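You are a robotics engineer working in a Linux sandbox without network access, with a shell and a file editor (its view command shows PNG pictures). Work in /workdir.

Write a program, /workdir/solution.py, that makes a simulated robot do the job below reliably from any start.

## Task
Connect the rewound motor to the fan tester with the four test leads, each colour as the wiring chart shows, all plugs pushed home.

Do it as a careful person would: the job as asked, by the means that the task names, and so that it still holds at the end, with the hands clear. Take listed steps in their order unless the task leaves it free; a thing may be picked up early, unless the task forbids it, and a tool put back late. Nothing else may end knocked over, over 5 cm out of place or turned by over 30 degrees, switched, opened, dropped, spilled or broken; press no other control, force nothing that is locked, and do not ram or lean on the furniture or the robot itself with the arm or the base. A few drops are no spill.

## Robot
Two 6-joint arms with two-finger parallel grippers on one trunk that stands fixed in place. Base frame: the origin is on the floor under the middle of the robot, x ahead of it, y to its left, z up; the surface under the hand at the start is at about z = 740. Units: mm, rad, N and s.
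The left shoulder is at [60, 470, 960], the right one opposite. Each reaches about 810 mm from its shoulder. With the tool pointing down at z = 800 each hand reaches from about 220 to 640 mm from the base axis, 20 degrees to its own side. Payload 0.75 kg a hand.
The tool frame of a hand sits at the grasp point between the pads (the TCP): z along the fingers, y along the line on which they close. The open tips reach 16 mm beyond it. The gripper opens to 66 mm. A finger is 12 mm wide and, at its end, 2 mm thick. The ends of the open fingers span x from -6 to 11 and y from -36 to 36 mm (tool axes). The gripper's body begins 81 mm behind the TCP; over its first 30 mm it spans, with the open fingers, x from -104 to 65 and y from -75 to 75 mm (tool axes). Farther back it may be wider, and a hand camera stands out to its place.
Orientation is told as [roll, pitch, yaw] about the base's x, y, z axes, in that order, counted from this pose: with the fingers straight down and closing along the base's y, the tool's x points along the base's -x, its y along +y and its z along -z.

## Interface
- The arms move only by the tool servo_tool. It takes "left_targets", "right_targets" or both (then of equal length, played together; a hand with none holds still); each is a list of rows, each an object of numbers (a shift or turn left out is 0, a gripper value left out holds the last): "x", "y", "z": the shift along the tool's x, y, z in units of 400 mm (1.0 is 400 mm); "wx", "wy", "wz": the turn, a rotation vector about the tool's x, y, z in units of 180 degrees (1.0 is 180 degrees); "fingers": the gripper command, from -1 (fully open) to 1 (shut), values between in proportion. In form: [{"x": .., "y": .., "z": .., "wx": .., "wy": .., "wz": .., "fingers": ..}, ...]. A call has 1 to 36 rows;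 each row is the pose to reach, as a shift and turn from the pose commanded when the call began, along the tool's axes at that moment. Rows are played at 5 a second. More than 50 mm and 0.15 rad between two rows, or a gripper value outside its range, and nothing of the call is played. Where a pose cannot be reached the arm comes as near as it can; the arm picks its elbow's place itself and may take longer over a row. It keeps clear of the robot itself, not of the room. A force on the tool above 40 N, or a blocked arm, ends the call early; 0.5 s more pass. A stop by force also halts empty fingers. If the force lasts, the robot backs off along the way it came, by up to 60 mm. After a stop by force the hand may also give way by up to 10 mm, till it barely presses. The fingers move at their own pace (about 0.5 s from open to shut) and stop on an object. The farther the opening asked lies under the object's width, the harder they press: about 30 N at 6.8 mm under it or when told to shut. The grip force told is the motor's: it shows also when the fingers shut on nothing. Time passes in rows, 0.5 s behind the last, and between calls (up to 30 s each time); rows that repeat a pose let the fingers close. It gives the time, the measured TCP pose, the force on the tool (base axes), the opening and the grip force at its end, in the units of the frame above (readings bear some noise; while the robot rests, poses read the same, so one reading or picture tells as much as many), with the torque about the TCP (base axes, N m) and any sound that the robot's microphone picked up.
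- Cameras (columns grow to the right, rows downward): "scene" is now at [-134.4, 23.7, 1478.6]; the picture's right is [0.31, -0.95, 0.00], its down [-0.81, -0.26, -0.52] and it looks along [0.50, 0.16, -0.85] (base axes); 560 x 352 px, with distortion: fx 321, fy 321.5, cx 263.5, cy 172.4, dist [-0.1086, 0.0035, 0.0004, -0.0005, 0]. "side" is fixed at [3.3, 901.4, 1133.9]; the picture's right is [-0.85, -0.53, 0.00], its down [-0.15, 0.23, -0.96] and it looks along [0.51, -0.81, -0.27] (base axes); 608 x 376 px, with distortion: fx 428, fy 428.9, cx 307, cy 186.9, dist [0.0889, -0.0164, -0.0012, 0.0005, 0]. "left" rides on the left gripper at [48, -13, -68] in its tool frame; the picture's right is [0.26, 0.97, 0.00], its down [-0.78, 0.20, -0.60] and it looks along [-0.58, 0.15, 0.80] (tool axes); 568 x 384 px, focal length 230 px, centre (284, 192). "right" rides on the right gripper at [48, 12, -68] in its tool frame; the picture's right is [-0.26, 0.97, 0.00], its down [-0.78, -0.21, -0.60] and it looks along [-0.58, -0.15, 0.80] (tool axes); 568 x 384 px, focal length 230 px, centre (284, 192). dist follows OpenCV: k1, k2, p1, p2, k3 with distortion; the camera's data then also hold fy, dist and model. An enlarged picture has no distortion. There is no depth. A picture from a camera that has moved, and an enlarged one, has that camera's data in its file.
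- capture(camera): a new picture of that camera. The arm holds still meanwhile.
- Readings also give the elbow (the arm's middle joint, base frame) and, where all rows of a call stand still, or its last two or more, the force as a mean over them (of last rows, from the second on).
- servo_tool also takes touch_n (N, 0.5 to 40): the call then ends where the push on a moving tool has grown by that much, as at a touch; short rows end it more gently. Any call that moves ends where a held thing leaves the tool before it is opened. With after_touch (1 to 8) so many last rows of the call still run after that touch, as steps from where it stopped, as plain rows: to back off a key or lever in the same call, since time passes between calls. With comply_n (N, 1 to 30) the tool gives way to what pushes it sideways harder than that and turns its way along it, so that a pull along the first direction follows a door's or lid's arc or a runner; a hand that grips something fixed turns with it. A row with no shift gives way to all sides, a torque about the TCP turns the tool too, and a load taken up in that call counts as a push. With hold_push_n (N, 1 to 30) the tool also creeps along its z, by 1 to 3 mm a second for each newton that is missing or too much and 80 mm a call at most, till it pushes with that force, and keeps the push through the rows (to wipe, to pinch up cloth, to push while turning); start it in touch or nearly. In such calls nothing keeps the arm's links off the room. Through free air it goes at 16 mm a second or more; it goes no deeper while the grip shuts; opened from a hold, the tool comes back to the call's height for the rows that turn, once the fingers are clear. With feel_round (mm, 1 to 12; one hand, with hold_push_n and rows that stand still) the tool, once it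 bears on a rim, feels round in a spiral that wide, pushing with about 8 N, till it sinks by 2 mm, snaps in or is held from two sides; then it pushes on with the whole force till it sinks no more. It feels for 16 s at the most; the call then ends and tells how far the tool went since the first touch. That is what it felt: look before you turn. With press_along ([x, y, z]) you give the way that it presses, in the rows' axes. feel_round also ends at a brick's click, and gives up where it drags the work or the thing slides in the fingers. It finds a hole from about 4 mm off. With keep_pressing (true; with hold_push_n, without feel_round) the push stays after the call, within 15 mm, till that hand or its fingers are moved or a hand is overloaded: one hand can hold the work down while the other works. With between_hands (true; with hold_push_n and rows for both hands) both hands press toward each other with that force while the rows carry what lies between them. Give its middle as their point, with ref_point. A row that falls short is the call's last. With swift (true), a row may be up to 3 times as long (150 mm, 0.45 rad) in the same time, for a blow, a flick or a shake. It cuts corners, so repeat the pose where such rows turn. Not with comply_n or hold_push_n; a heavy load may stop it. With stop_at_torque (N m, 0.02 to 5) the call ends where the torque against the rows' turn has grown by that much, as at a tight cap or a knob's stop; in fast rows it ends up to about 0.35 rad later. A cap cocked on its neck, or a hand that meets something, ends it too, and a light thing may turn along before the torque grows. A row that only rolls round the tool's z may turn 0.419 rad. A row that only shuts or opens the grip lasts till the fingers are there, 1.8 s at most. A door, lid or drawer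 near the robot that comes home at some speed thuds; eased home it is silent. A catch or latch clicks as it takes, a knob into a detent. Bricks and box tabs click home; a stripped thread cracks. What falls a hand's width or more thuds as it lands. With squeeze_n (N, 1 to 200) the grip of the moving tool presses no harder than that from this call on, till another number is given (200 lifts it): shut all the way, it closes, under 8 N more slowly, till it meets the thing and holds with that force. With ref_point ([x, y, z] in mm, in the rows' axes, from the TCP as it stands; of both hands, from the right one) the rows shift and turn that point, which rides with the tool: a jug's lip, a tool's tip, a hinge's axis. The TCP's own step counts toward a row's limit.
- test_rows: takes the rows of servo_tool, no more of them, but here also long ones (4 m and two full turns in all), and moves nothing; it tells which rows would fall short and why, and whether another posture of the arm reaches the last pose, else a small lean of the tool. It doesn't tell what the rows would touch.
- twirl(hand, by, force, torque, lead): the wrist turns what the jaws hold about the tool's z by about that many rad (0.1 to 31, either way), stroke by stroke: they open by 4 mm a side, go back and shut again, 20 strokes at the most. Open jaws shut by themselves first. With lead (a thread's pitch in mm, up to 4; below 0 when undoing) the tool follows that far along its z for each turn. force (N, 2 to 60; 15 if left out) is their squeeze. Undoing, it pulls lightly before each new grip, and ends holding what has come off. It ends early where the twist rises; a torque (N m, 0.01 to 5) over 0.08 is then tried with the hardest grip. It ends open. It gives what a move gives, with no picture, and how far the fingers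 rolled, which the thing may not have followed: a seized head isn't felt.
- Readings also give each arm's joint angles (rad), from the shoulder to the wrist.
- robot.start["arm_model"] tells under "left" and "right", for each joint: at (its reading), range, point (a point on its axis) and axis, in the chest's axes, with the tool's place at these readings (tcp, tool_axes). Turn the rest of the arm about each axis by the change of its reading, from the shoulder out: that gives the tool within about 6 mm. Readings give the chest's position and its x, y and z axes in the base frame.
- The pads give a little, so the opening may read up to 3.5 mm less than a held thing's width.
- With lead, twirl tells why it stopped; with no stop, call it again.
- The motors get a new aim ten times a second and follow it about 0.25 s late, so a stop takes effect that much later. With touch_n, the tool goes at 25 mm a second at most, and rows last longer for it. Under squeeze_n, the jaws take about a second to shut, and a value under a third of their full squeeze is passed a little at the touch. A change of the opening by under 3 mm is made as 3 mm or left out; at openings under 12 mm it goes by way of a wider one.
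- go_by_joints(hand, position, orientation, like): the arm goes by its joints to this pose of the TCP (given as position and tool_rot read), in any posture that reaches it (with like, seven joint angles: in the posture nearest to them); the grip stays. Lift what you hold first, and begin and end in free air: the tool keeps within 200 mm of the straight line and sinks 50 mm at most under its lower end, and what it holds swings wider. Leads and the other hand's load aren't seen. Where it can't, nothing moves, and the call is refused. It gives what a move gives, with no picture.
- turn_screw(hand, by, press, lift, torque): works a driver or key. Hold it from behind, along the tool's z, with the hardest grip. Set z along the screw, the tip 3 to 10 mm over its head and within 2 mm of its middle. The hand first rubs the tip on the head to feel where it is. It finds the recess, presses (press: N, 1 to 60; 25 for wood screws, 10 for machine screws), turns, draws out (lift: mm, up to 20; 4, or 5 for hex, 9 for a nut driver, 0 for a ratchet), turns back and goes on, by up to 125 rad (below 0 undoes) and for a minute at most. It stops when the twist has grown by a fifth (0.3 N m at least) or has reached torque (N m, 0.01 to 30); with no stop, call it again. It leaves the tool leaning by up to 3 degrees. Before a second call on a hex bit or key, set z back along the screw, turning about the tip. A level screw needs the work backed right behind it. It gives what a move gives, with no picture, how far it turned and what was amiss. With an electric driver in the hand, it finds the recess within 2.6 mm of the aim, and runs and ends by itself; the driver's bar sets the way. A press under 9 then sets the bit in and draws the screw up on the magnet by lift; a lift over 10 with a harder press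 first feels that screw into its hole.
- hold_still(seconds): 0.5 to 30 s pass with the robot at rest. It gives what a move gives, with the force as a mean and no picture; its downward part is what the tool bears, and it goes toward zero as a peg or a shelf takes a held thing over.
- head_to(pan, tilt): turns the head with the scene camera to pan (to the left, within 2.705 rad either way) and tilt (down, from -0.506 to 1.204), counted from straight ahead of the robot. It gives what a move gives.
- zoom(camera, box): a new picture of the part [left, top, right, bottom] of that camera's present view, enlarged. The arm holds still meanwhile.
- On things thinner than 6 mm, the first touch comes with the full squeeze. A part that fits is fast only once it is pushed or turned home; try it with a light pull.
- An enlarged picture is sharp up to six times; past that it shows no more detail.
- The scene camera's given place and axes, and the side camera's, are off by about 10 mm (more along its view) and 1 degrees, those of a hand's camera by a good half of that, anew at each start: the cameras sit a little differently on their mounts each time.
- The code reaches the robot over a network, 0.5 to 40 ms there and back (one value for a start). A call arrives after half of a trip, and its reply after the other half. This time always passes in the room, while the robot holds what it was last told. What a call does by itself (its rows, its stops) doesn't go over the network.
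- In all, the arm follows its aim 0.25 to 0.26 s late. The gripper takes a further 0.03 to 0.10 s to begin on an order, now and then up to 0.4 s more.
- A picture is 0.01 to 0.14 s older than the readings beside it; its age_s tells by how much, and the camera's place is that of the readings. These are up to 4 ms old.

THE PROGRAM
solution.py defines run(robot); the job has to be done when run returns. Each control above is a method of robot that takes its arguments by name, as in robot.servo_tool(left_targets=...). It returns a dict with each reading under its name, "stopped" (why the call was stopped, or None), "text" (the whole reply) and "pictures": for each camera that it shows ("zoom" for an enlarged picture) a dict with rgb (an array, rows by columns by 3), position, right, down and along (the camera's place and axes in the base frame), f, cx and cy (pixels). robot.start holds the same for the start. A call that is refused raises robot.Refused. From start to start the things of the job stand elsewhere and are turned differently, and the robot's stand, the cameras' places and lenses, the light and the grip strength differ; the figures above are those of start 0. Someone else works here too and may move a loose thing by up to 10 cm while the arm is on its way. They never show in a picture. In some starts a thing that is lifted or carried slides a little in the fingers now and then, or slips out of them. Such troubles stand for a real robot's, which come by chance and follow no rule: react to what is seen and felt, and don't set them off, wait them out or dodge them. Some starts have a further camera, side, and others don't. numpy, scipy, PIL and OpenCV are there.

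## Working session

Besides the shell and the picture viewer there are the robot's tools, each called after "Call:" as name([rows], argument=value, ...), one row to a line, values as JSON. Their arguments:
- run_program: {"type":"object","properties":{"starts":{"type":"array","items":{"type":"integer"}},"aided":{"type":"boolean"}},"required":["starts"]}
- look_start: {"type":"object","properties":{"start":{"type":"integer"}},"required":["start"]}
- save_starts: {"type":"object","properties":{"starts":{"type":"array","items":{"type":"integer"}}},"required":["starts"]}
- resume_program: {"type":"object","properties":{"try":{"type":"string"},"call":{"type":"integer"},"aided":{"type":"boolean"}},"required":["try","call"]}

Start 0 reads:
clock: 0.0
left_position: [343.4, 237.5, 1091.3]
left_tool_rot: [0.007, 0.014, -0.001]
left_contact_force: [0.7, -0.3, 0.1]
left_wrist_torque: [0.04, -0.03, 0.01]
left_grip_width: 66.0
left_grip_force: 0.2
left_joint angles: [0.686, 0.04, 0.0, 1.417, 0.003, 1.698, 0.682]
left_elbow: [115.0, 425.0, 1256.9]
right_position: [285.7, -40.8, 1043.0]
right_tool_rot: [-0.016, 0.007, 0.003]
right_contact_force: [0.2, 0.7, 0.3]
right_wrist_torque: [0.01, 0.01, 0.0]
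right_grip_width: 66.0
right_grip_force: 0.0
right_joint angles: [1.087, 0.48, 0.0, 0.942, 0.0, 1.735, 1.082]
right_elbow: [149.1, -299.7, 1198.0]
chest position: [-0.0, 0.0, 960.0]
chest axes: [[1.0, 0.0, 0.0], [0.0, 1.0, 0.0], [0.0, 0.0, 1.0]]
head pan, tilt: [0.314, 1.019]
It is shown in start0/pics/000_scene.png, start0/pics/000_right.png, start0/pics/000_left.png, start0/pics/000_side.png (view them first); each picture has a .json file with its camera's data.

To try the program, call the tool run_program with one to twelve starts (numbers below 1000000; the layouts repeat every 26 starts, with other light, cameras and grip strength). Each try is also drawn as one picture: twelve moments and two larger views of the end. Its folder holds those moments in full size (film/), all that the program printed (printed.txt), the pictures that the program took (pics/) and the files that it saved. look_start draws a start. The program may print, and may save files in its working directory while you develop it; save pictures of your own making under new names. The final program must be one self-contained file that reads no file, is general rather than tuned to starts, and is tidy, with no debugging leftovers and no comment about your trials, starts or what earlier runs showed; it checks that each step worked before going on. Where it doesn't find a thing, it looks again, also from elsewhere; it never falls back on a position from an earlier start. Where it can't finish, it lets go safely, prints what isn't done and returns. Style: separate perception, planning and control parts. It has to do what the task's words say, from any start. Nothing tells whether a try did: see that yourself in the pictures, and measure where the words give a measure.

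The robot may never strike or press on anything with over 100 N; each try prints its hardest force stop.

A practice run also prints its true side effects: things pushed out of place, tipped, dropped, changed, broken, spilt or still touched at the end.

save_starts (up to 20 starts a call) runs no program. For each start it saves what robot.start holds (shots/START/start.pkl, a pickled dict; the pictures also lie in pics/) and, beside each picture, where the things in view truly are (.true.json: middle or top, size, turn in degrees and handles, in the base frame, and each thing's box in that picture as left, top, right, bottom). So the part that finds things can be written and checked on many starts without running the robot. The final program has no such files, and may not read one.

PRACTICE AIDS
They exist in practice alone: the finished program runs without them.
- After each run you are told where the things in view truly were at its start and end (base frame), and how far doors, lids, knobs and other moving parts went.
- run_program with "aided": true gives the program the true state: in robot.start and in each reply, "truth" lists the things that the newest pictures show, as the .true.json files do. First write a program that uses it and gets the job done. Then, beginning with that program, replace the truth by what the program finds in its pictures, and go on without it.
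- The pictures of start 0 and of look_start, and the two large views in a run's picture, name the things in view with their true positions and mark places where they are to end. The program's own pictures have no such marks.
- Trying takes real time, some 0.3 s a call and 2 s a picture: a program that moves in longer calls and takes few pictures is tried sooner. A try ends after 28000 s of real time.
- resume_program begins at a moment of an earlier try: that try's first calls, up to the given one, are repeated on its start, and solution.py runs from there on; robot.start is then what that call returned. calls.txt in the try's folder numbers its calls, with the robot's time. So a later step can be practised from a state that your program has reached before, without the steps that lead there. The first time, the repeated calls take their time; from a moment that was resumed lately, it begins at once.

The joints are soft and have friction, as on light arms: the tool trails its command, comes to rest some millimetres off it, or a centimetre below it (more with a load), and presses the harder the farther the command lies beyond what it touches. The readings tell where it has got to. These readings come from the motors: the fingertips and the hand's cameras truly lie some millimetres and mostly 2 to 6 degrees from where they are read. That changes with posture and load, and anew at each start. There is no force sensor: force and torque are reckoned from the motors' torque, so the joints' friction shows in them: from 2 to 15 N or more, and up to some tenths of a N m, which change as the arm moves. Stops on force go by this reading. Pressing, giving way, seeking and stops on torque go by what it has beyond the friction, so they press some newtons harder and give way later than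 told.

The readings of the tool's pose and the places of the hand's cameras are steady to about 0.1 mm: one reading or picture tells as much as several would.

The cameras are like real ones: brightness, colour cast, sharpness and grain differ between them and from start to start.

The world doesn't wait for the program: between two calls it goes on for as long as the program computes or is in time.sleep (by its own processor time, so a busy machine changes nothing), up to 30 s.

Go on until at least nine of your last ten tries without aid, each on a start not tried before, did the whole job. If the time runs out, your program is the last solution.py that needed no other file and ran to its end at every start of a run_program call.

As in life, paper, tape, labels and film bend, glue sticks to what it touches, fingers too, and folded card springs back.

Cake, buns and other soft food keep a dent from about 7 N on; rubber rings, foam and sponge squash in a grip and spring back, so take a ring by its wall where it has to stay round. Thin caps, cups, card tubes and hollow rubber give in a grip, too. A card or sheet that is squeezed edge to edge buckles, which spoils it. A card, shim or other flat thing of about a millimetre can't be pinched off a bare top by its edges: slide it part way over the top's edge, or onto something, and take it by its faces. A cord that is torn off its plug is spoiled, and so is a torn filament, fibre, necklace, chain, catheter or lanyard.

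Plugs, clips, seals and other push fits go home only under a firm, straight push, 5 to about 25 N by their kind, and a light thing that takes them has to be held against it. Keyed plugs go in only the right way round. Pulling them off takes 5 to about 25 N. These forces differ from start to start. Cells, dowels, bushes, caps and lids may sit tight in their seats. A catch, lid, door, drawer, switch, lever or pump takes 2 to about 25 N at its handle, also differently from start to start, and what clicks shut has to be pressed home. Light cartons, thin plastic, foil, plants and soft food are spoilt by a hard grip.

```bash
cd /workdir; ls -laR . | head -50; for f in start0/pics/*.json; do echo $f; cat $f; echo; done; nproc; free -g; python3 -V
```

```text
.:
total 16
drwxr-xr-x  4 agent agent 4096 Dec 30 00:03 .
drwxr-xr-x 22 root  root  4096 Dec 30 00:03 ..
drwxr-xr-x  2 agent agent 4096 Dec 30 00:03 pics
drwxr-xr-x  3 agent agent 4096 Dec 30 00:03 start0

./pics:
total 8
drwxr-xr-x 2 agent agent 4096 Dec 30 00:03 .
drwxr-xr-x 4 agent agent 4096 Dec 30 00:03 ..

./start0:
total 12
drwxr-xr-x 3 agent agent 4096 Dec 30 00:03 .
drwxr-xr-x 4 agent agent 4096 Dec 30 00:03 ..
drwxr-xr-x 2 agent agent 4096 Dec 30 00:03 pics

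./start0/pics:
total 1340
drwxr-xr-x 2 agent agent   4096 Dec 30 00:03 .
drwxr-xr-x 3 agent agent   4096 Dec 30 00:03 ..
-rw-r--r-- 1 agent agent    196 Jan  1  1970 000_left.json
-rw-r--r-- 1 agent agent 321234 Jan  1  1970 000_left.png
-rw-r--r-- 1 agent agent    197 Jan  1  1970 000_right.json
-rw-r--r-- 1 agent agent 327402 Jan  1  1970 000_right.png
-rw-r--r-- 1 agent agent    275 Jan  1  1970 000_scene.json
-rw-r--r-- 1 agent agent 307351 Jan  1  1970 000_scene.png
-rw-r--r-- 1 agent agent    272 Jan  1  1970 000_side.json
-rw-r--r-- 1 agent agent 382117 Jan  1  1970 000_side.png
start0/pics/000_left.json
{"position": [296.2, 224.5, 1158.9], "right": [-0.2548, 0.9669, 0.0119], "down": [0.7842, 0.1994, 0.5876], "along": [0.5657, 0.1591, -0.8091], "f": 230.0, "cx": 284.0, "cy": 192.0, "age_s": 0.034}
start0/pics/000_right.json
{"position": [238.8, -28.4, 1111.2], "right": [0.2523, 0.9675, -0.0157], "down": [0.7809, -0.1941, 0.5936], "along": [0.5714, -0.162, -0.8045], "f": 230.0, "cx": 284.0, "cy": 192.0, "age_s": 0.043}
start0/pics/000_scene.json
{"position": [-134.4, 23.7, 1478.6], "right": [0.3096, -0.9509, 0.0], "down": [-0.8095, -0.2636, -0.5246], "along": [0.4989, 0.1625, -0.8513], "f": 321.0, "cx": 263.5, "cy": 172.4, "fy": 321.5, "dist": [-0.1086, 0.0035, 0.0004, -0.0005, 0], "model": "radial", "age_s": 0.027}
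start0/pics/000_side.json
{"position": [3.3, 901.4, 1133.9], "right": [-0.8471, -0.5315, 0.0], "down": [-0.1451, 0.2312, -0.962], "along": [0.5113, -0.8149, -0.273], "f": 428.0, "cx": 307.0, "cy": 186.9, "fy": 428.9, "dist": [0.0889, -0.0164, -0.0012, 0.0005, 0], "model": "radial", "age_s": 0.114}
2
               total        used        free      shared  buff/cache   available
Mem:               3           0           3           0           0           3
Swap:              0           0           0
Python 3.13.15
```

View /workdir/start0/pics/000_scene.png

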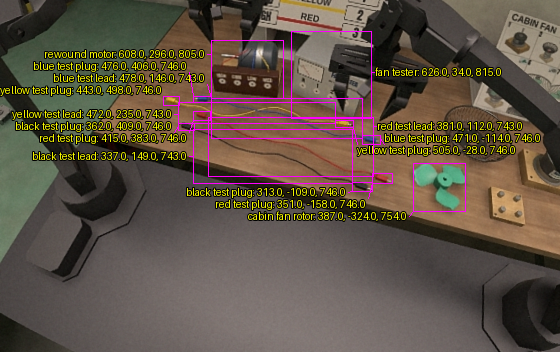

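View /workdir/start0/pics/000_right.png

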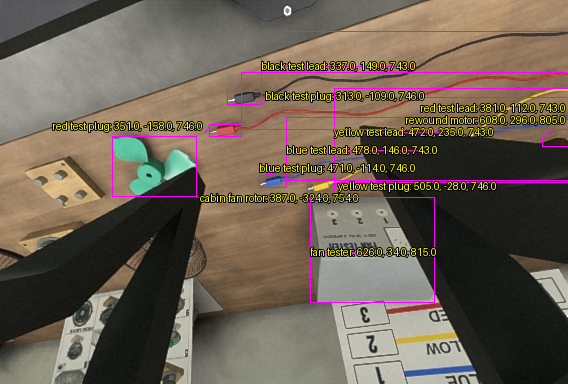

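View /workdir/start0/pics/000_left.png

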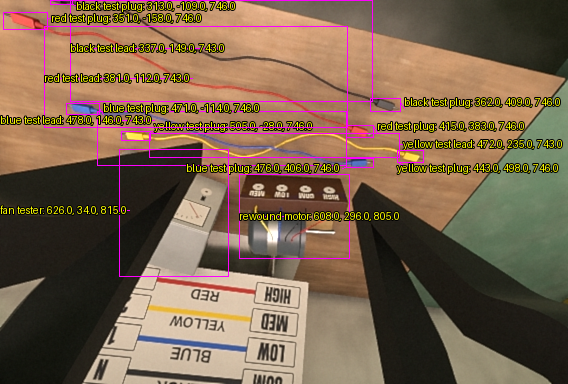

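View /workdir/start0/pics/000_side.png

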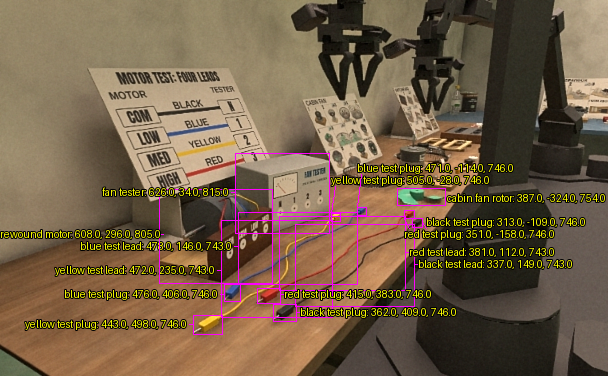

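Call:
save_starts(starts=[0,1,2,3,4,5,6,7,8,9,10,11,12,13,14,15,16,17,18,19])

```text
shots/0: start.pkl, pics/000_scene.true.json, pics/000_right.true.json, pics/000_left.true.json, pics/000_side.true.json
shots/1: start.pkl, pics/000_scene.true.json, pics/000_right.true.json, pics/000_left.true.json, pics/000_side.true.json
shots/2: start.pkl, pics/000_scene.true.json, pics/000_right.true.json, pics/000_left.true.json, pics/000_side.true.json
shots/3: start.pkl, pics/000_scene.true.json, pics/000_right.true.json, pics/000_left.true.json, pics/000_side.true.json
shots/4: start.pkl, pics/000_scene.true.json, pics/000_right.true.json, pics/000_left.true.json, pics/000_side.true.json
shots/5: start.pkl, pics/000_scene.true.json, pics/000_right.true.json, pics/000_left.true.json, pics/000_side.true.json
shots/6: start.pkl, pics/000_scene.true.json, pics/000_right.true.json, pics/000_left.true.json, pics/000_side.true.json
shots/7: start.pkl, pics/000_scene.true.json, pics/000_right.true.json, pics/000_left.true.json, pics/000_side.true.json
shots/8: start.pkl, pics/000_scene.true.json, pics/000_right.true.json, pics/000_left.true.json, pics/000_side.true.json
shots/9: start.pkl, pics/000_scene.true.json, pics/000_right.true.json, pics/000_left.true.json, pics/000_side.true.json
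shots/10: start.pkl, pics/000_scene.true.json, pics/000_right.true.json, pics/000_left.true.json, pics/000_side.true.json
shots/11: start.pkl, pics/000_scene.true.json, pics/000_right.true.json, pics/000_left.true.json, pics/000_side.true.json
shots/12: start.pkl, pics/000_scene.true.json, pics/000_right.true.json, pics/000_left.true.json, pics/000_side.true.json
shots/13: start.pkl, pics/000_scene.true.json, pics/000_right.true.json, pics/000_left.true.json, pics/000_side.true.json
shots/14: start.pkl, pics/000_scene.true.json, pics/000_right.true.json, pics/000_left.true.json, pics/000_side.true.json
shots/15: start.pkl, pics/000_scene.true.json, pics/000_right.true.json, pics/000_left.true.json, pics/000_side.true.json
shots/16: start.pkl, pics/000_scene.true.json, pics/000_right.true.json, pics/000_left.true.json, pics/000_side.true.json
shots/17: start.pkl, pics/000_scene.true.json, pics/000_right.true.json, pics/000_left.true.json, pics/000_side.true.json
shots/18: start.pkl, pics/000_scene.true.json, pics/000_right.true.json, pics/000_left.true.json, pics/000_side.true.json
shots/19: start.pkl, pics/000_scene.true.json, pics/000_right.true.json, pics/000_left.true.json, pics/000_side.true.json
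```

```bash
cd /workdir; ls -R shots/0 shots/1; cat shots/0/pics/000_scene.true.json; echo; python3 -c "
import pickle
d=pickle.load(open('shots/0/start.pkl','rb'))
for k,v in d.items():
    if k=='pictures':
        for c,p in v.items():
            print(c,{kk:(vv if kk!='rgb' else vv.shape) for kk,vv in p.items()})
    else: print(k,':',v)
"; pip list 2>/dev/null
```

```text
shots/0:
pics
start.pkl

shots/0/pics:
000_left.json
000_left.png
000_left.true.json
000_right.json
000_right.png
000_right.true.json
000_scene.json
000_scene.png
000_scene.true.json
000_side.json
000_side.png
000_side.true.json

shots/1:
pics
start.pkl

shots/1/pics:
000_left.json
000_left.png
000_left.true.json
000_right.json
000_right.png
000_right.true.json
000_scene.json
000_scene.png
000_scene.true.json
000_side.json
000_side.png
000_side.true.json
{"time_s": 0.0, "things": [{"name": "yellow test lead", "centre": [472.0, 235.0, 743.0], "corners": [[441.0, 473.0, 746.0], [503.0, -4.0, 746.0], [503.0, -4.0, 746.0], [441.0, 473.0, 746.0]], "top_z": 746.0, "box": [178, 102, 335, 123]}, {"name": "yellow test plug", "centre": [443.0, 498.0, 746.0], "size": [13.0, 13.0, 54.0], "yaw": -48.0, "tilt": 90, "foot_top_z": [740.0, 753.0], "box": [163, 96, 179, 105]}, {"name": "yellow test plug", "centre": [505.0, -28.0, 746.0], "size": [13.0, 13.0, 54.0], "yaw": -42.0, "tilt": 90, "foot_top_z": [740.0, 753.0], "box": [335, 120, 353, 127]}, {"name": "black test lead", "centre": [337.0, 149.0, 743.0], "corners": [[315.0, -84.0, 746.0], [315.0, -84.0, 746.0], [360.0, 384.0, 746.0], [360.0, 384.0, 746.0]], "top_z": 746.0, "box": [193, 129, 352, 183]}, {"name": "black test plug", "centre": [362.0, 409.0, 746.0], "size": [13.0, 13.0, 54.0], "yaw": -102.0, "tilt": 90, "foot_top_z": [740.0, 753.0], "box": [178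, 123, 194, 130]}, {"name": "black test plug", "centre": [313.0, -109.0, 746.0], "size": [13.0, 13.0, 54.0], "yaw": -33.0, "tilt": 90, "foot_top_z": [740.0, 753.0], "box": [352, 182, 372, 191]}, {"name": "red test lead", "centre": [381.0, 112.0, 743.0], "corners": [[354.0, -133.0, 746.0], [354.0, -133.0, 746.0], [412.0, 358.0, 746.0], [412.0, 358.0, 746.0]], "top_z": 746.0, "box": [208, 117, 373, 176]}, {"name": "red test plug", "centre": [415.0, 383.0, 746.0], "size": [13.0, 13.0, 54.0], "yaw": -129.0, "tilt": 90, "foot_top_z": [740.0, 753.0], "box": [193, 111, 210, 120]}, {"name": "red test plug", "centre": [351.0, -158.0, 746.0], "size": [13.0, 13.0, 54.0], "yaw": -26.0, "tilt": 90, "foot_top_z": [740.0, 753.0], "box": [372, 173, 392, 183]}, {"name": "blue test lead", "centre": [478.0, 146.0, 743.0], "corners": [[471.0, -89.0, 746.0], [471.0, -89.0, 746.0], [482.0, 382.0, 746.0], [482.0, 382.0, 746.0]], "top_z": 746.0, "box": [211, 98, 362, 138]}, {"name": "blue test plug", "centre": [476.0, 406.0, 746.0], "size": [13.0, 13.0, 54.0], "yaw": 172.0, "tilt": 90, "foot_top_z": [740.0, 753.0], "box": [193, 96, 211, 102]}, {"name": "blue test plug", "centre": [471.0, -114.0, 746.0], "size": [13.0, 13.0, 54.0], "yaw": 7.0, "tilt": 90, "foot_top_z": [740.0, 753.0], "box": [362, 135, 380, 144]}, {"name": "rewound motor", "centre": [608.0, 296.0, 805.0], "size": [200.0, 145.0, 129.0], "yaw": -82.0, "tilt": 0, "foot_top_z": [740.0, 869.0], "box": [211, 40, 283, 98]}, {"name": "cabin fan rotor", "centre": [387.0, -324.0, 754.0], "size": [141.0, 143.0, 28.0], "yaw": -50.0, "tilt": 0, "foot_top_z": [740.0, 768.0], "box": [413, 163, 465, 211]}, {"name": "fan tester", "centre": [626.0, 34.0, 815.0], "size": [210.0, 130.0, 150.0], "yaw": -104.0, "tilt": 0, "foot_top_z": [740.0, 890.0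], "box": [291, 31, 371, 118]}]}
stopped : None
text : clock: 0.0
left_position: [343.4, 237.5, 1091.3]
left_tool_rot: [0.007, 0.014, -0.001]
left_contact_force: [0.7, -0.3, 0.1]
left_wrist_torque: [0.04, -0.03, 0.01]
left_grip_width: 66.0
left_grip_force: 0.2
left_joint angles: [0.686, 0.04, 0.0, 1.417, 0.003, 1.698, 0.682]
left_elbow: [115.0, 425.0, 1256.9]
right_position: [285.7, -40.8, 1043.0]
right_tool_rot: [-0.016, 0.007, 0.003]
right_contact_force: [0.2, 0.7, 0.3]
right_wrist_torque: [0.01, 0.01, 0.0]
right_grip_width: 66.0
right_grip_force: 0.0
right_joint angles: [1.087, 0.48, 0.0, 0.942, 0.0, 1.735, 1.082]
right_elbow: [149.1, -299.7, 1198.0]
chest position: [-0.0, 0.0, 960.0]
chest axes: [[1.0, 0.0, 0.0], [0.0, 1.0, 0.0], [0.0, 0.0, 1.0]]
head pan, tilt: [0.314, 1.019]
clock : 0.0
left_position : [343.4, 237.5, 1091.3]
left_tool_rot : [0.007, 0.014, -0.001]
left_contact_force : [0.7, -0.3, 0.1]
left_wrist_torque : [0.04, -0.03, 0.01]
left_grip_width : 66.0
left_grip_force : 0.2
left_joint angles : [0.686, 0.04, 0.0, 1.417, 0.003, 1.698, 0.682]
left_elbow : [115.0, 425.0, 1256.9]
right_position : [285.7, -40.8, 1043.0]
right_tool_rot : [-0.016, 0.007, 0.003]
right_contact_force : [0.2, 0.7, 0.3]
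right_wrist_torque : [0.01, 0.01, 0.0]
right_grip_width : 66.0
right_grip_force : 0.0
right_joint angles : [1.087, 0.48, 0.0, 0.942, 0.0, 1.735, 1.082]
right_elbow : [149.1, -299.7, 1198.0]
chest position : [-0.0, 0.0, 960.0]
chest axes : [[1.0, 0.0, 0.0], [0.0, 1.0, 0.0], [0.0, 0.0, 1.0]]
head pan, tilt : [0.314, 1.019]
scene {'position': array([-134.4,   23.7, 1478.6]), 'right': array([ 0.3096, -0.9509,  0.    ]), 'down': array([-0.8095, -0.2636, -0.5246]), 'along': array([ 0.4989,  0.1625, -0.8513]), 'f': 321.0, 'cx': 263.5, 'cy': 172.4, 'fy': 321.5, 'dist': array([-0.1086,  0.0035,  0.0004, -0.0005,  0.    ]), 'model': 'radial', 'age_s': 0.027, 'rgb': (352, 560, 3)}
right {'position': array([ 238.8,  -28.4, 1111.2]), 'right': array([ 0.2523,  0.9675, -0.0157]), 'down': array([ 0.7809, -0.1941,  0.5936]), 'along': array([ 0.5714, -0.162 , -0.8045]), 'f': 230.0, 'cx': 284.0, 'cy': 192.0, 'age_s': 0.043, 'rgb': (384, 568, 3)}
left {'position': array([ 296.2,  224.5, 1158.9]), 'right': array([-0.2548,  0.9669,  0.0119]), 'down': array([0.7842, 0.1994, 0.5876]), 'along': array([ 0.5657,  0.1591, -0.8091]), 'f': 230.0, 'cx': 284.0, 'cy': 192.0, 'age_s': 0.034, 'rgb': (384, 568, 3)}
side {'position': array([   3.3,  901.4, 1133.9]), 'right': array([-0.8471, -0.5315,  0.    ]), 'down': array([-0.1451,  0.2312, -0.962 ]), 'along': array([ 0.5113, -0.8149, -0.273 ]), 'f': 428.0, 'cx': 307.0, 'cy': 186.9, 'fy': 428.9, 'dist': array([ 0.0889, -0.0164, -0.0012,  0.0005,  0.    ]), 'model': 'radial', 'age_s': 0.114, 'rgb': (376, 608, 3)}
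arm_model : {'left': {'at': [0.68557, 0.04049, 0.0, 1.41791, 0.00279, 1.69908, 0.68295], 'range': [[-3.05433, 3.05433], [-1.81514, 1.22173], [0.0, 0.0], [0.03491, 3.10669], [-3.05433, 3.05433], [-1.8326, 2.19911], [-3.05433, 3.05433]], 'point': [[60.0, 470.0, -48.0], [60.0, 470.0, 0.0], [60.0, 470.0, 0.0], [115.5, 424.6, 297.3], [269.3, 298.8, 319.8], [346.2, 235.9, 331.0], [344.8, 236.7, 226.3]], 'axis': [[0.0, 0.0, -1.0], [0.6331, 0.7741, 0.0], [0.0, 0.0, 0.0], [0.6331, 0.7741, 0.0], [-0.7692, 0.6291, -0.1122], [0.6333, 0.7739, -0.0028], [0.014, -0.0078, 0.9999]], 'slides': [False, False, False, False, False, False, False], 'tcp': [343.5, 237.5, 131.3], 'tool_axes': [[-0.9999, 0.0021, 0.0132], [0.0022, 1.0, 0.0078], [-0.0132, 0.0078, -0.9999]]}, 'right': {'at': [1.08682, 0.48066, 0.0, 0.94213, 0.0, 1.73556, 1.08298], 'range': [[-3.05433, 3.05433], [-1.81514, 1.22173], [0.0, 0.0], [0.03491, 3.10669], [-3.05433, 3.05433], [-1.8326, 2.19911], [-3.05433, 3.05433]], 'point': [[60.0, -470.0, -48.1], [60.0, -470.0, 0.0], [60.0, -470.0, 0.0], [149.1, -300.5, 238.5], [241.1, -125.4, 268.0], [287.2, -37.8, 282.7], [286.3, -39.4, 178.0]], 'axis': [[0.0, 0.0, 1.0], [-0.8852, 0.4653, 0.0], [0.0, 0.0, 0.0], [-0.8852, 0.4653, 0.0], [0.4602, 0.8755, 0.1474], [-0.8852, 0.4653, 0.0], [-0.0078, -0.015, -0.9999]], 'slides': [False, False, False, False, False, False, False], 'tcp': [285.7, -40.8, 83.0], 'tool_axes': [[-1.0, -0.0031, 0.0071], [-0.0032, 0.9999, -0.0149], [-0.007, -0.015, -0.9999]]}}
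```

```bash
cd /workdir; mkdir -p dev/v; python3 -c "
import cv2, numpy, scipy, PIL; print(cv2.__version__, numpy.__version__, scipy.__version__, PIL.__version__)
import pickle, json, numpy as np
for s in range(20):
    d=pickle.load(open(f'shots/{s}/start.pkl','rb'))
    th={}
    for c in d['pictures']:
        for t in json.load(open(f'shots/{s}/pics/000_{c}.true.json'))['things']:
            th[(t['name'],tuple(t['centre']))]=t
    print(s,list(d['pictures']),d['left_position'],d['right_position'],d['chest position'],d['head pan, tilt'],d['pictures']['scene']['position'], d['pictures']['left']['f'], d['pictures']['left']['rgb'].shape,d['pictures']['scene']['rgb'].shape)
    for (n,c),t in sorted(th.items()):
        if 'lead' in n: continue
        print('    ',n,c,t.get('size'),t.get('yaw'))
" | head -150; python3 -c "import torch"; python3 -c "import sklearn"; python3 -c "import matplotlib"; which gcc g++ cc; fc-list | head
```

```text
4.12.0 2.3.5 1.16.1 12.3.0
0 ['scene', 'right', 'left', 'side'] [343.4, 237.5, 1091.3] [285.7, -40.8, 1043.0] [-0.0, 0.0, 960.0] [0.314, 1.019] [-134.4   23.7 1478.6] 230.0 (384, 568, 3) (352, 560, 3)
     black test plug (313.0, -109.0, 746.0) [13.0, 13.0, 54.0] -33.0
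     black test plug (362.0, 409.0, 746.0) [13.0, 13.0, 54.0] -102.0
     blue test plug (471.0, -114.0, 746.0) [13.0, 13.0, 54.0] 7.0
     blue test plug (476.0, 406.0, 746.0) [13.0, 13.0, 54.0] 172.0
     cabin fan rotor (387.0, -324.0, 754.0) [141.0, 143.0, 28.0] -50.0
     fan tester (626.0, 34.0, 815.0) [210.0, 130.0, 150.0] -104.0
     red test plug (351.0, -158.0, 746.0) [13.0, 13.0, 54.0] -26.0
     red test plug (415.0, 383.0, 746.0) [13.0, 13.0, 54.0] -129.0
     rewound motor (608.0, 296.0, 805.0) [200.0, 145.0, 129.0] -82.0
     yellow test plug (443.0, 498.0, 746.0) [13.0, 13.0, 54.0] -48.0
     yellow test plug (505.0, -28.0, 746.0) [13.0, 13.0, 54.0] -42.0
1 ['scene', 'right', 'left', 'side'] [310.3, 169.0, 1075.9] [338.2, -97.9, 1043.3] [-0.0, -0.1, 960.2] [-0.138, 0.942] [-125.8  -11.3 1484.6] 230.0 (384, 568, 3) (352, 560, 3)
     black test plug (320.0, -143.0, 746.0) [13.0, 13.0, 54.0] -46.0
     black test plug (323.0, 373.0, 746.0) [13.0, 13.0, 54.0] -144.0
     blue test plug (399.0, 207.0, 746.0) [13.0, 13.0, 54.0] -144.0
     blue test plug (469.0, -308.0, 746.0) [13.0, 13.0, 54.0] -10.0
     cabin fan rotor (337.0, -424.0, 754.0) [141.0, 143.0, 28.0] -50.0
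     fan tester (533.0, -48.0, 815.0) [210.0, 130.0, 150.0] -91.0
     red test plug (379.0, -270.0, 746.0) [13.0, 13.0, 54.0] -1.0
     red test plug (379.0, 272.0, 746.0) [13.0, 13.0, 54.0] -163.0
     rewound motor (558.0, 204.0, 805.0) [200.0, 145.0, 129.0] -75.0
     yellow test plug (280.0, -137.0, 746.0) [13.0, 13.0, 54.0] 39.0
     yellow test plug (382.0, 397.0, 746.0) [13.0, 13.0, 54.0] 25.0
2 ['scene', 'right', 'left', 'side'] [297.3, 191.6, 1102.8] [342.6, -82.7, 1043.2] [0.0, 0.2, 960.0] [-0.045, 0.815] [-116.8   -4.1 1495.7] 230.0 (384, 568, 3) (352, 560, 3)
     black test plug (320.0, -71.0, 746.0) [13.0, 13.0, 54.0] 18.0
     black test plug (364.0, 446.0, 746.0) [13.0, 13.0, 54.0] 34.0
     blue test plug (424.0, 344.0, 746.0) [13.0, 13.0, 54.0] -145.0
     blue test plug (478.0, -173.0, 746.0) [13.0, 13.0, 54.0] -12.0
     cabin fan rotor (337.0, -374.0, 754.0) [141.0, 143.0, 28.0] -50.0
     fan tester (577.0, -27.0, 815.0) [210.0, 130.0, 150.0] -88.0
     red test plug (310.0, 361.0, 746.0) [13.0, 13.0, 54.0] -29.0
     red test plug (356.0, -173.0, 746.0) [13.0, 13.0, 54.0] -23.0
     rewound motor (558.0, 225.0, 805.0) [200.0, 145.0, 129.0] -91.0
     yellow test plug (246.0, 382.0, 746.0) [13.0, 13.0, 54.0] -20.0
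     yellow test plug (295.0, -159.0, 746.0) [13.0, 13.0, 54.0] -27.0
3 ['scene', 'right', 'left', 'side'] [364.8, 203.0, 1044.0] [264.3, -117.2, 1080.6] [-0.1, -0.1, 960.1] [0.248, 1.019] [-133.    18.7 1478.5] 230.0 (384, 568, 3) (352, 560, 3)
     black test plug (428.0, 415.0, 746.0) [13.0, 13.0, 54.0] 126.0
     black test plug (509.0, -99.0, 746.0) [13.0, 13.0, 54.0] -35.0
     blue test plug (456.0, -167.0, 746.0) [13.0, 13.0, 54.0] -121.0
     blue test plug (503.0, 350.0, 746.0) [13.0, 13.0, 54.0] -77.0
     fan tester (624.0, -74.0, 815.0) [210.0, 130.0, 150.0] -98.0
     red test plug (356.0, 277.0, 746.0) [13.0, 13.0, 54.0] -100.0
     red test plug (415.0, -260.0, 746.0) [13.0, 13.0, 54.0] -32.0
     rewound motor (596.0, 171.0, 805.0) [200.0, 145.0, 129.0] -83.0
     yellow test plug (345.0, -158.0, 746.0) [13.0, 13.0, 54.0] -178.0
     yellow test plug (388.0, 383.0, 746.0) [13.0, 13.0, 54.0] -9.0
4 ['scene', 'right', 'left', 'side'] [294.7, 195.4, 1133.7] [282.7, -53.8, 1042.8] [0.0, -0.0, 960.0] [0.298, 0.801] [-119.9   26.8 1496.9] 230.0 (384, 568, 3) (352, 560, 3)
     black test plug (389.0, 360.0, 746.0) [13.0, 13.0, 54.0] -96.0
     black test plug (393.0, -160.0, 746.0) [13.0, 13.0, 54.0] -27.0
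     blue test plug (455.0, 341.0, 746.0) [13.0, 13.0, 54.0] -140.0
     blue test plug (555.0, -169.0, 746.0) [13.0, 13.0, 54.0] -7.0
     cabin fan rotor (387.0, -324.0, 754.0) [141.0, 143.0, 28.0] -50.0
     fan tester (621.0, 28.0, 815.0) [210.0, 130.0, 150.0] -98.0
     red test plug (408.0, 435.0, 746.0) [13.0, 13.0, 54.0] -119.0
     red test plug (426.0, -109.0, 746.0) [13.0, 13.0, 54.0] -22.0
     yellow test plug (304.0, -58.0, 746.0) [13.0, 13.0, 54.0] -40.0
     yellow test plug (373.0, 481.0, 746.0) [13.0, 13.0, 54.0] -33.0
5 ['scene', 'right', 'left', 'side'] [323.3, 143.1, 1043.7] [300.9, -185.7, 1131.9] [0.1, 0.0, 960.1] [-0.124, 0.843] [-119.   -11.  1493.2] 230.0 (384, 568, 3) (352, 560, 3)
     black test plug (316.0, 257.0, 748.0) [13.0, 13.0, 54.0] -8.0
     black test plug (349.0, -253.0, 746.0) [13.0, 13.0, 54.0] -91.0
     blue test plug (413.0, 324.0, 746.0) [13.0, 13.0, 54.0] -146.0
     blue test plug (464.0, -194.0, 746.0) [13.0, 13.0, 54.0] -12.0
     fan tester (591.0, -136.0, 815.0) [210.0, 130.0, 150.0] -94.0
     red test plug (399.0, -324.0, 746.0) [13.0, 13.0, 54.0] -24.0
     red test plug (403.0, 220.0, 746.0) [13.0, 13.0, 54.0] -121.0
     rewound motor (584.0, 110.0, 805.0) [200.0, 145.0, 129.0] -95.0
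     yellow test plug (298.0, -145.0, 746.0) [13.0, 13.0, 54.0] 152.0
     yellow test plug (334.0, 391.0, 746.0) [13.0, 13.0, 54.0] -25.0
6 ['scene', 'right', 'left', 'side'] [266.8, 112.1, 1092.2] [269.7, -102.7, 1092.7] [-0.0, 0.2, 960.0] [-0.089, 0.75] [-113.5   -8.3 1501.5] 230.0 (384, 568, 3) (352, 560, 3)
     black test plug (454.0, -94.0, 746.0) [13.0, 13.0, 54.0] 178.0
     black test plug (543.0, 415.0, 746.0) [13.0, 13.0, 54.0] -107.0
     blue test plug (493.0, 274.0, 746.0) [13.0, 13.0, 54.0] -133.0
     blue test plug (503.0, -240.0, 746.0) [13.0, 13.0, 54.0] -21.0
     fan tester (580.0, -60.0, 815.0) [210.0, 130.0, 150.0] -93.0
     red test plug (443.0, -249.0, 746.0) [13.0, 13.0, 54.0] -38.0
     red test plug (449.0, 294.0, 746.0) [13.0, 13.0, 54.0] -127.0
     yellow test plug (331.0, -123.0, 746.0) [13.0, 13.0, 54.0] -43.0
     yellow test plug (427.0, 413.0, 746.0) [13.0, 13.0, 54.0] -36.0
7 ['scene', 'right', 'left', 'side'] [342.1, 87.0, 1042.8] [298.2, -190.2, 1104.2] [0.1, -0.0, 960.0] [-0.154, 0.991] [-129.5  -12.1 1480.7] 230.0 (384, 568, 3) (352, 560, 3)
     black test plug (226.0, 281.0, 746.0) [13.0, 13.0, 54.0] -81.0
     black test plug (289.0, -231.0, 746.0) [13.0, 13.0, 54.0] -11.0
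     blue test plug (320.0, -303.0, 746.0) [13.0, 13.0, 54.0] -11.0
     blue test plug (349.0, 210.0, 746.0) [13.0, 13.0, 54.0] 161.0
     cabin fan rotor (287.0, -474.0, 754.0) [141.0, 143.0, 28.0] -50.0
     fan tester (503.0, -128.0, 815.0) [210.0, 130.0, 150.0] -103.0
     red test plug (352.0, -133.0, 749.0) [13.0, 13.0, 54.0] -26.0
     red test plug (377.0, 350.0, 746.0) [13.0, 13.0, 54.0] -87.0
     rewound motor (507.0, 118.0, 805.0) [200.0, 145.0, 129.0] -90.0
     wiring chart (713.0, 5.0, 928.0) [420.0, 193.0, 375.0] -93.0
     yellow test plug (208.0, -168.0, 746.0) [13.0, 13.0, 54.0] 62.0
     yellow test plug (294.0, 369.0, 746.0) [13.0, 13.0, 54.0] -25.0
8 ['scene', 'right', 'left', 'side'] [281.7, 215.0, 1138.9] [277.7, -77.4, 1076.9] [-0.1, -0.1, 959.9] [0.375, 0.918] [-128.8   30.8 1486.3] 230.0 (384, 568, 3) (352, 560, 3)
     black test plug (279.0, -207.0, 746.0) [13.0, 13.0, 54.0] -32.0
     black test plug (319.0, 312.0, 746.0) [13.0, 13.0, 54.0] -101.0
     blue test plug (337.0, -197.0, 746.0) [13.0, 13.0, 54.0] -46.0
     blue test plug (446.0, 298.0, 746.0) [13.0, 13.0, 54.0] -158.0
     cabin fan rotor (337.0, -374.0, 754.0) [141.0, 143.0, 28.0] -50.0
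     fan tester (550.0, -46.0, 815.0) [210.0, 130.0, 150.0] -104.0
     red test plug (397.0, 409.0, 746.0) [13.0, 13.0, 54.0] -109.0
     red test plug (403.0, -133.0, 746.0) [13.0, 13.0, 54.0] -1.0
     rewound motor (565.0, 212.0, 805.0) [200.0, 145.0, 129.0] -79.0
     yellow test plug (242.0, -225.0, 746.0) [13.0, 13.0, 54.0] -33.0
     yellow test plug (252.0, 319.0, 746.0) [13.0, 13.0, 54.0] -27.0
9 ['scene', 'right', 'left', 'side'] [328.9, 129.4, 1043.4] [263.6, -117.1, 1090.0] [-0.0, 0.1, 960.1] [0.051, 0.981] [-127.8    4.  1481.6] 230.0 (384, 568, 3) (352, 560, 3)
     black test plug (296.0, 210.0, 746.0) [13.0, 13.0, 54.0] -101.0
     black test plug (300.0, -297.0, 746.0) [13.0, 13.0, 54.0] -35.0
     blue test plug (366.0, 178.0, 746.0) [13.0, 13.0, 54.0] -139.0
     blue test plug (476.0, -330.0, 746.0) [13.0, 13.0, 54.0] -5.0
     fan tester (528.0, -116.0, 815.0) [210.0, 130.0, 150.0] -92.0
     red test plug (269.0, -248.0, 746.0) [13.0, 13.0, 54.0] -71.0
     red test plug (313.0, 285.0, 746.0) [13.0, 13.0, 54.0] -110.0
     rewound motor (527.0, 141.0, 805.0) [200.0, 145.0, 129.0] -89.0
     yellow test plug (212.0, 304.0, 746.0) [13.0, 13.0, 54.0] -23.0
     yellow test plug (233.0, -239.0, 746.0) [13.0, 13.0, 54.0] -30.0
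10 ['scene', 'right', 'left', 'side'] [360.8, 211.0, 1044.3] [286.0, -33.2, 1042.8] [-0.1, -0.1, 960.0] [0.328, 0.927] [-128.3   26.8 1486. ] 230.0 (384, 568, 3) (352, 560, 3)
     black test plug (310.0, -202.0, 746.0) [13.0, 13.0, 54.0] -32.0
     black test plug (347.0, 317.0, 746.0) [13.0, 13.0, 54.0] -100.0
     blue test plug (426.0, 298.0, 746.0) [13.0, 13.0, 54.0] -139.0
     blue test plug (539.0, -209.0, 746.0) [13.0, 13.0, 54.0] -5.0
     cabin fan rotor (337.0, -374.0, 754.0) [141.0, 143.0, 28.0] -50.0
     fan tester (588.0, -11.0, 815.0) [210.0, 130.0, 150.0] -86.0
     red test plug (394.0, -147.0, 746.0) [13.0, 13.0, 54.0] -24.0
     red test plug (401.0, 397.0, 746.0) [13.0, 13.0, 54.0] -121.0
     rewound motor (571.0, 236.0, 805.0) [200.0, 145.0, 129.0] -79.0
     wiring chart (776.0, 136.0, 928.0) [420.0, 193.0, 375.0] -90.0
     yellow test plug (294.0, 469.0, 746.0) [13.0, 13.0, 54.0] -25.0
     yellow test plug (301.0, -75.0, 746.0) [13.0, 13.0, 54.0] -32.0
11 ['scene', 'right', 'left', 'side'] [303.8, 181.0, 1117.6] [343.0, -82.3, 1043.3] [-0.1, 0.1, 960.0] [-0.178, 0.803] [-117.4  -16.1 1496.9] 230.0 (384, 568, 3) (352, 560, 3)
     black test plug (319.0, -185.0, 746.0) [13.0, 13.0, 54.0] -32.0
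     black test plug (355.0, 334.0, 746.0) [13.0, 13.0, 54.0] -100.0
     blue test plug (419.0, -168.0, 746.0) [13.0, 13.0, 54.0] -22.0
     blue test plug (457.0, 351.0, 746.0) [13.0, 13.0, 54.0] -155.0
     cabin fan rotor (337.0, -374.0, 754.0) [141.0, 143.0, 28.0] -50.0
     fan tester (592.0, -28.0, 815.0) [210.0, 130.0, 150.0] -92.0
     red test plug (358.0, -232.0, 746.0) [13.0, 13.0, 54.0] -27.0
     red test plug (386.0, 311.0, 746.0) [13.0, 13.0, 54.0] -124.0
     rewound motor (571.0, 220.0, 805.0) [200.0, 145.0, 129.0] -94.0
     yellow test plug (262.0, -176.0, 746.0) [13.0, 13.0, 54.0] -34.0
     yellow test plug (279.0, 367.0, 746.0) [13.0, 13.0, 54.0] -27.0
12 ['scene', 'right', 'left', 'side'] [311.1, 168.2, 1044.6] [275.1, -86.3, 1103.1] [-0.0, 0.1, 960.2] [-0.098, 0.822] [-117.6   -8.7 1495. ] 230.0 (384, 568, 3) (352, 560, 3)
     black test plug (349.0, 262.0, 746.0) [13.0, 13.0, 54.0] -95.0
     black test plug (356.0, -258.0, 746.0) [13.0, 13.0, 54.0] -27.0
     blue test plug (431.0, 278.0, 746.0) [13.0, 13.0, 54.0] -147.0
     blue test plug (471.0, -241.0, 746.0) [13.0, 13.0, 54.0] -13.0
     fan tester (539.0, -79.0, 815.0) [210.0, 130.0, 150.0] -88.0
     red test plug (380.0, 401.0, 746.0) [13.0, 13.0, 54.0] -119.0
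     red test plug (399.0, -142.0, 746.0) [13.0, 13.0, 54.0] -22.0
     rewound motor (559.0, 168.0, 805.0) [200.0, 145.0, 129.0] -74.0Exception ignored on flushing sys.stdout:
BrokenPipeError: [Errno 32] Broken pipe
Traceback (most recent call last):
  File "<string>", line 1, in <module>
    import torch
ModuleNotFoundError: No module named 'torch'
Traceback (most recent call last):
  File "<string>", line 1, in <module>
    import sklearn
ModuleNotFoundError: No module named 'sklearn'
Traceback (most recent call last):
  File "<string>", line 1, in <module>
    import matplotlib
ModuleNotFoundError: No module named 'matplotlib'
which: no gcc in (/usr/local/sbin:/usr/local/bin:/usr/sbin:/usr/bin:/sbin:/bin)
which: no g++ in (/usr/local/sbin:/usr/local/bin:/usr/sbin:/usr/bin:/sbin:/bin)
which: no cc in (/usr/local/sbin:/usr/local/bin:/usr/sbin:/usr/bin:/sbin:/bin)
bash: fc-list: command not found
```

```bash
cd /workdir; python3 -c "
import cv2, pickle, numpy as np
for cam in ['scene']:
  for k in range(2):
    ims=[]
    for s in range(k*10,k*10+9):
        d=pickle.load(open(f'shots/{s}/start.pkl','rb'))
        im=d['pictures'][cam]['rgb'][:,:,::-1].copy()
        im=cv2.resize(im,(560,352))
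        cv2.putText(im,str(s),(5,340),0,1,(0,255,255),2)
        ims.append(im)
    cv2.imwrite(f'dev/v/m_{cam}{k}.png',np.vstack([np.hstack(ims[i*3:i*3+3]) for i in range(3)]))
"
```

```text
(no output)
```

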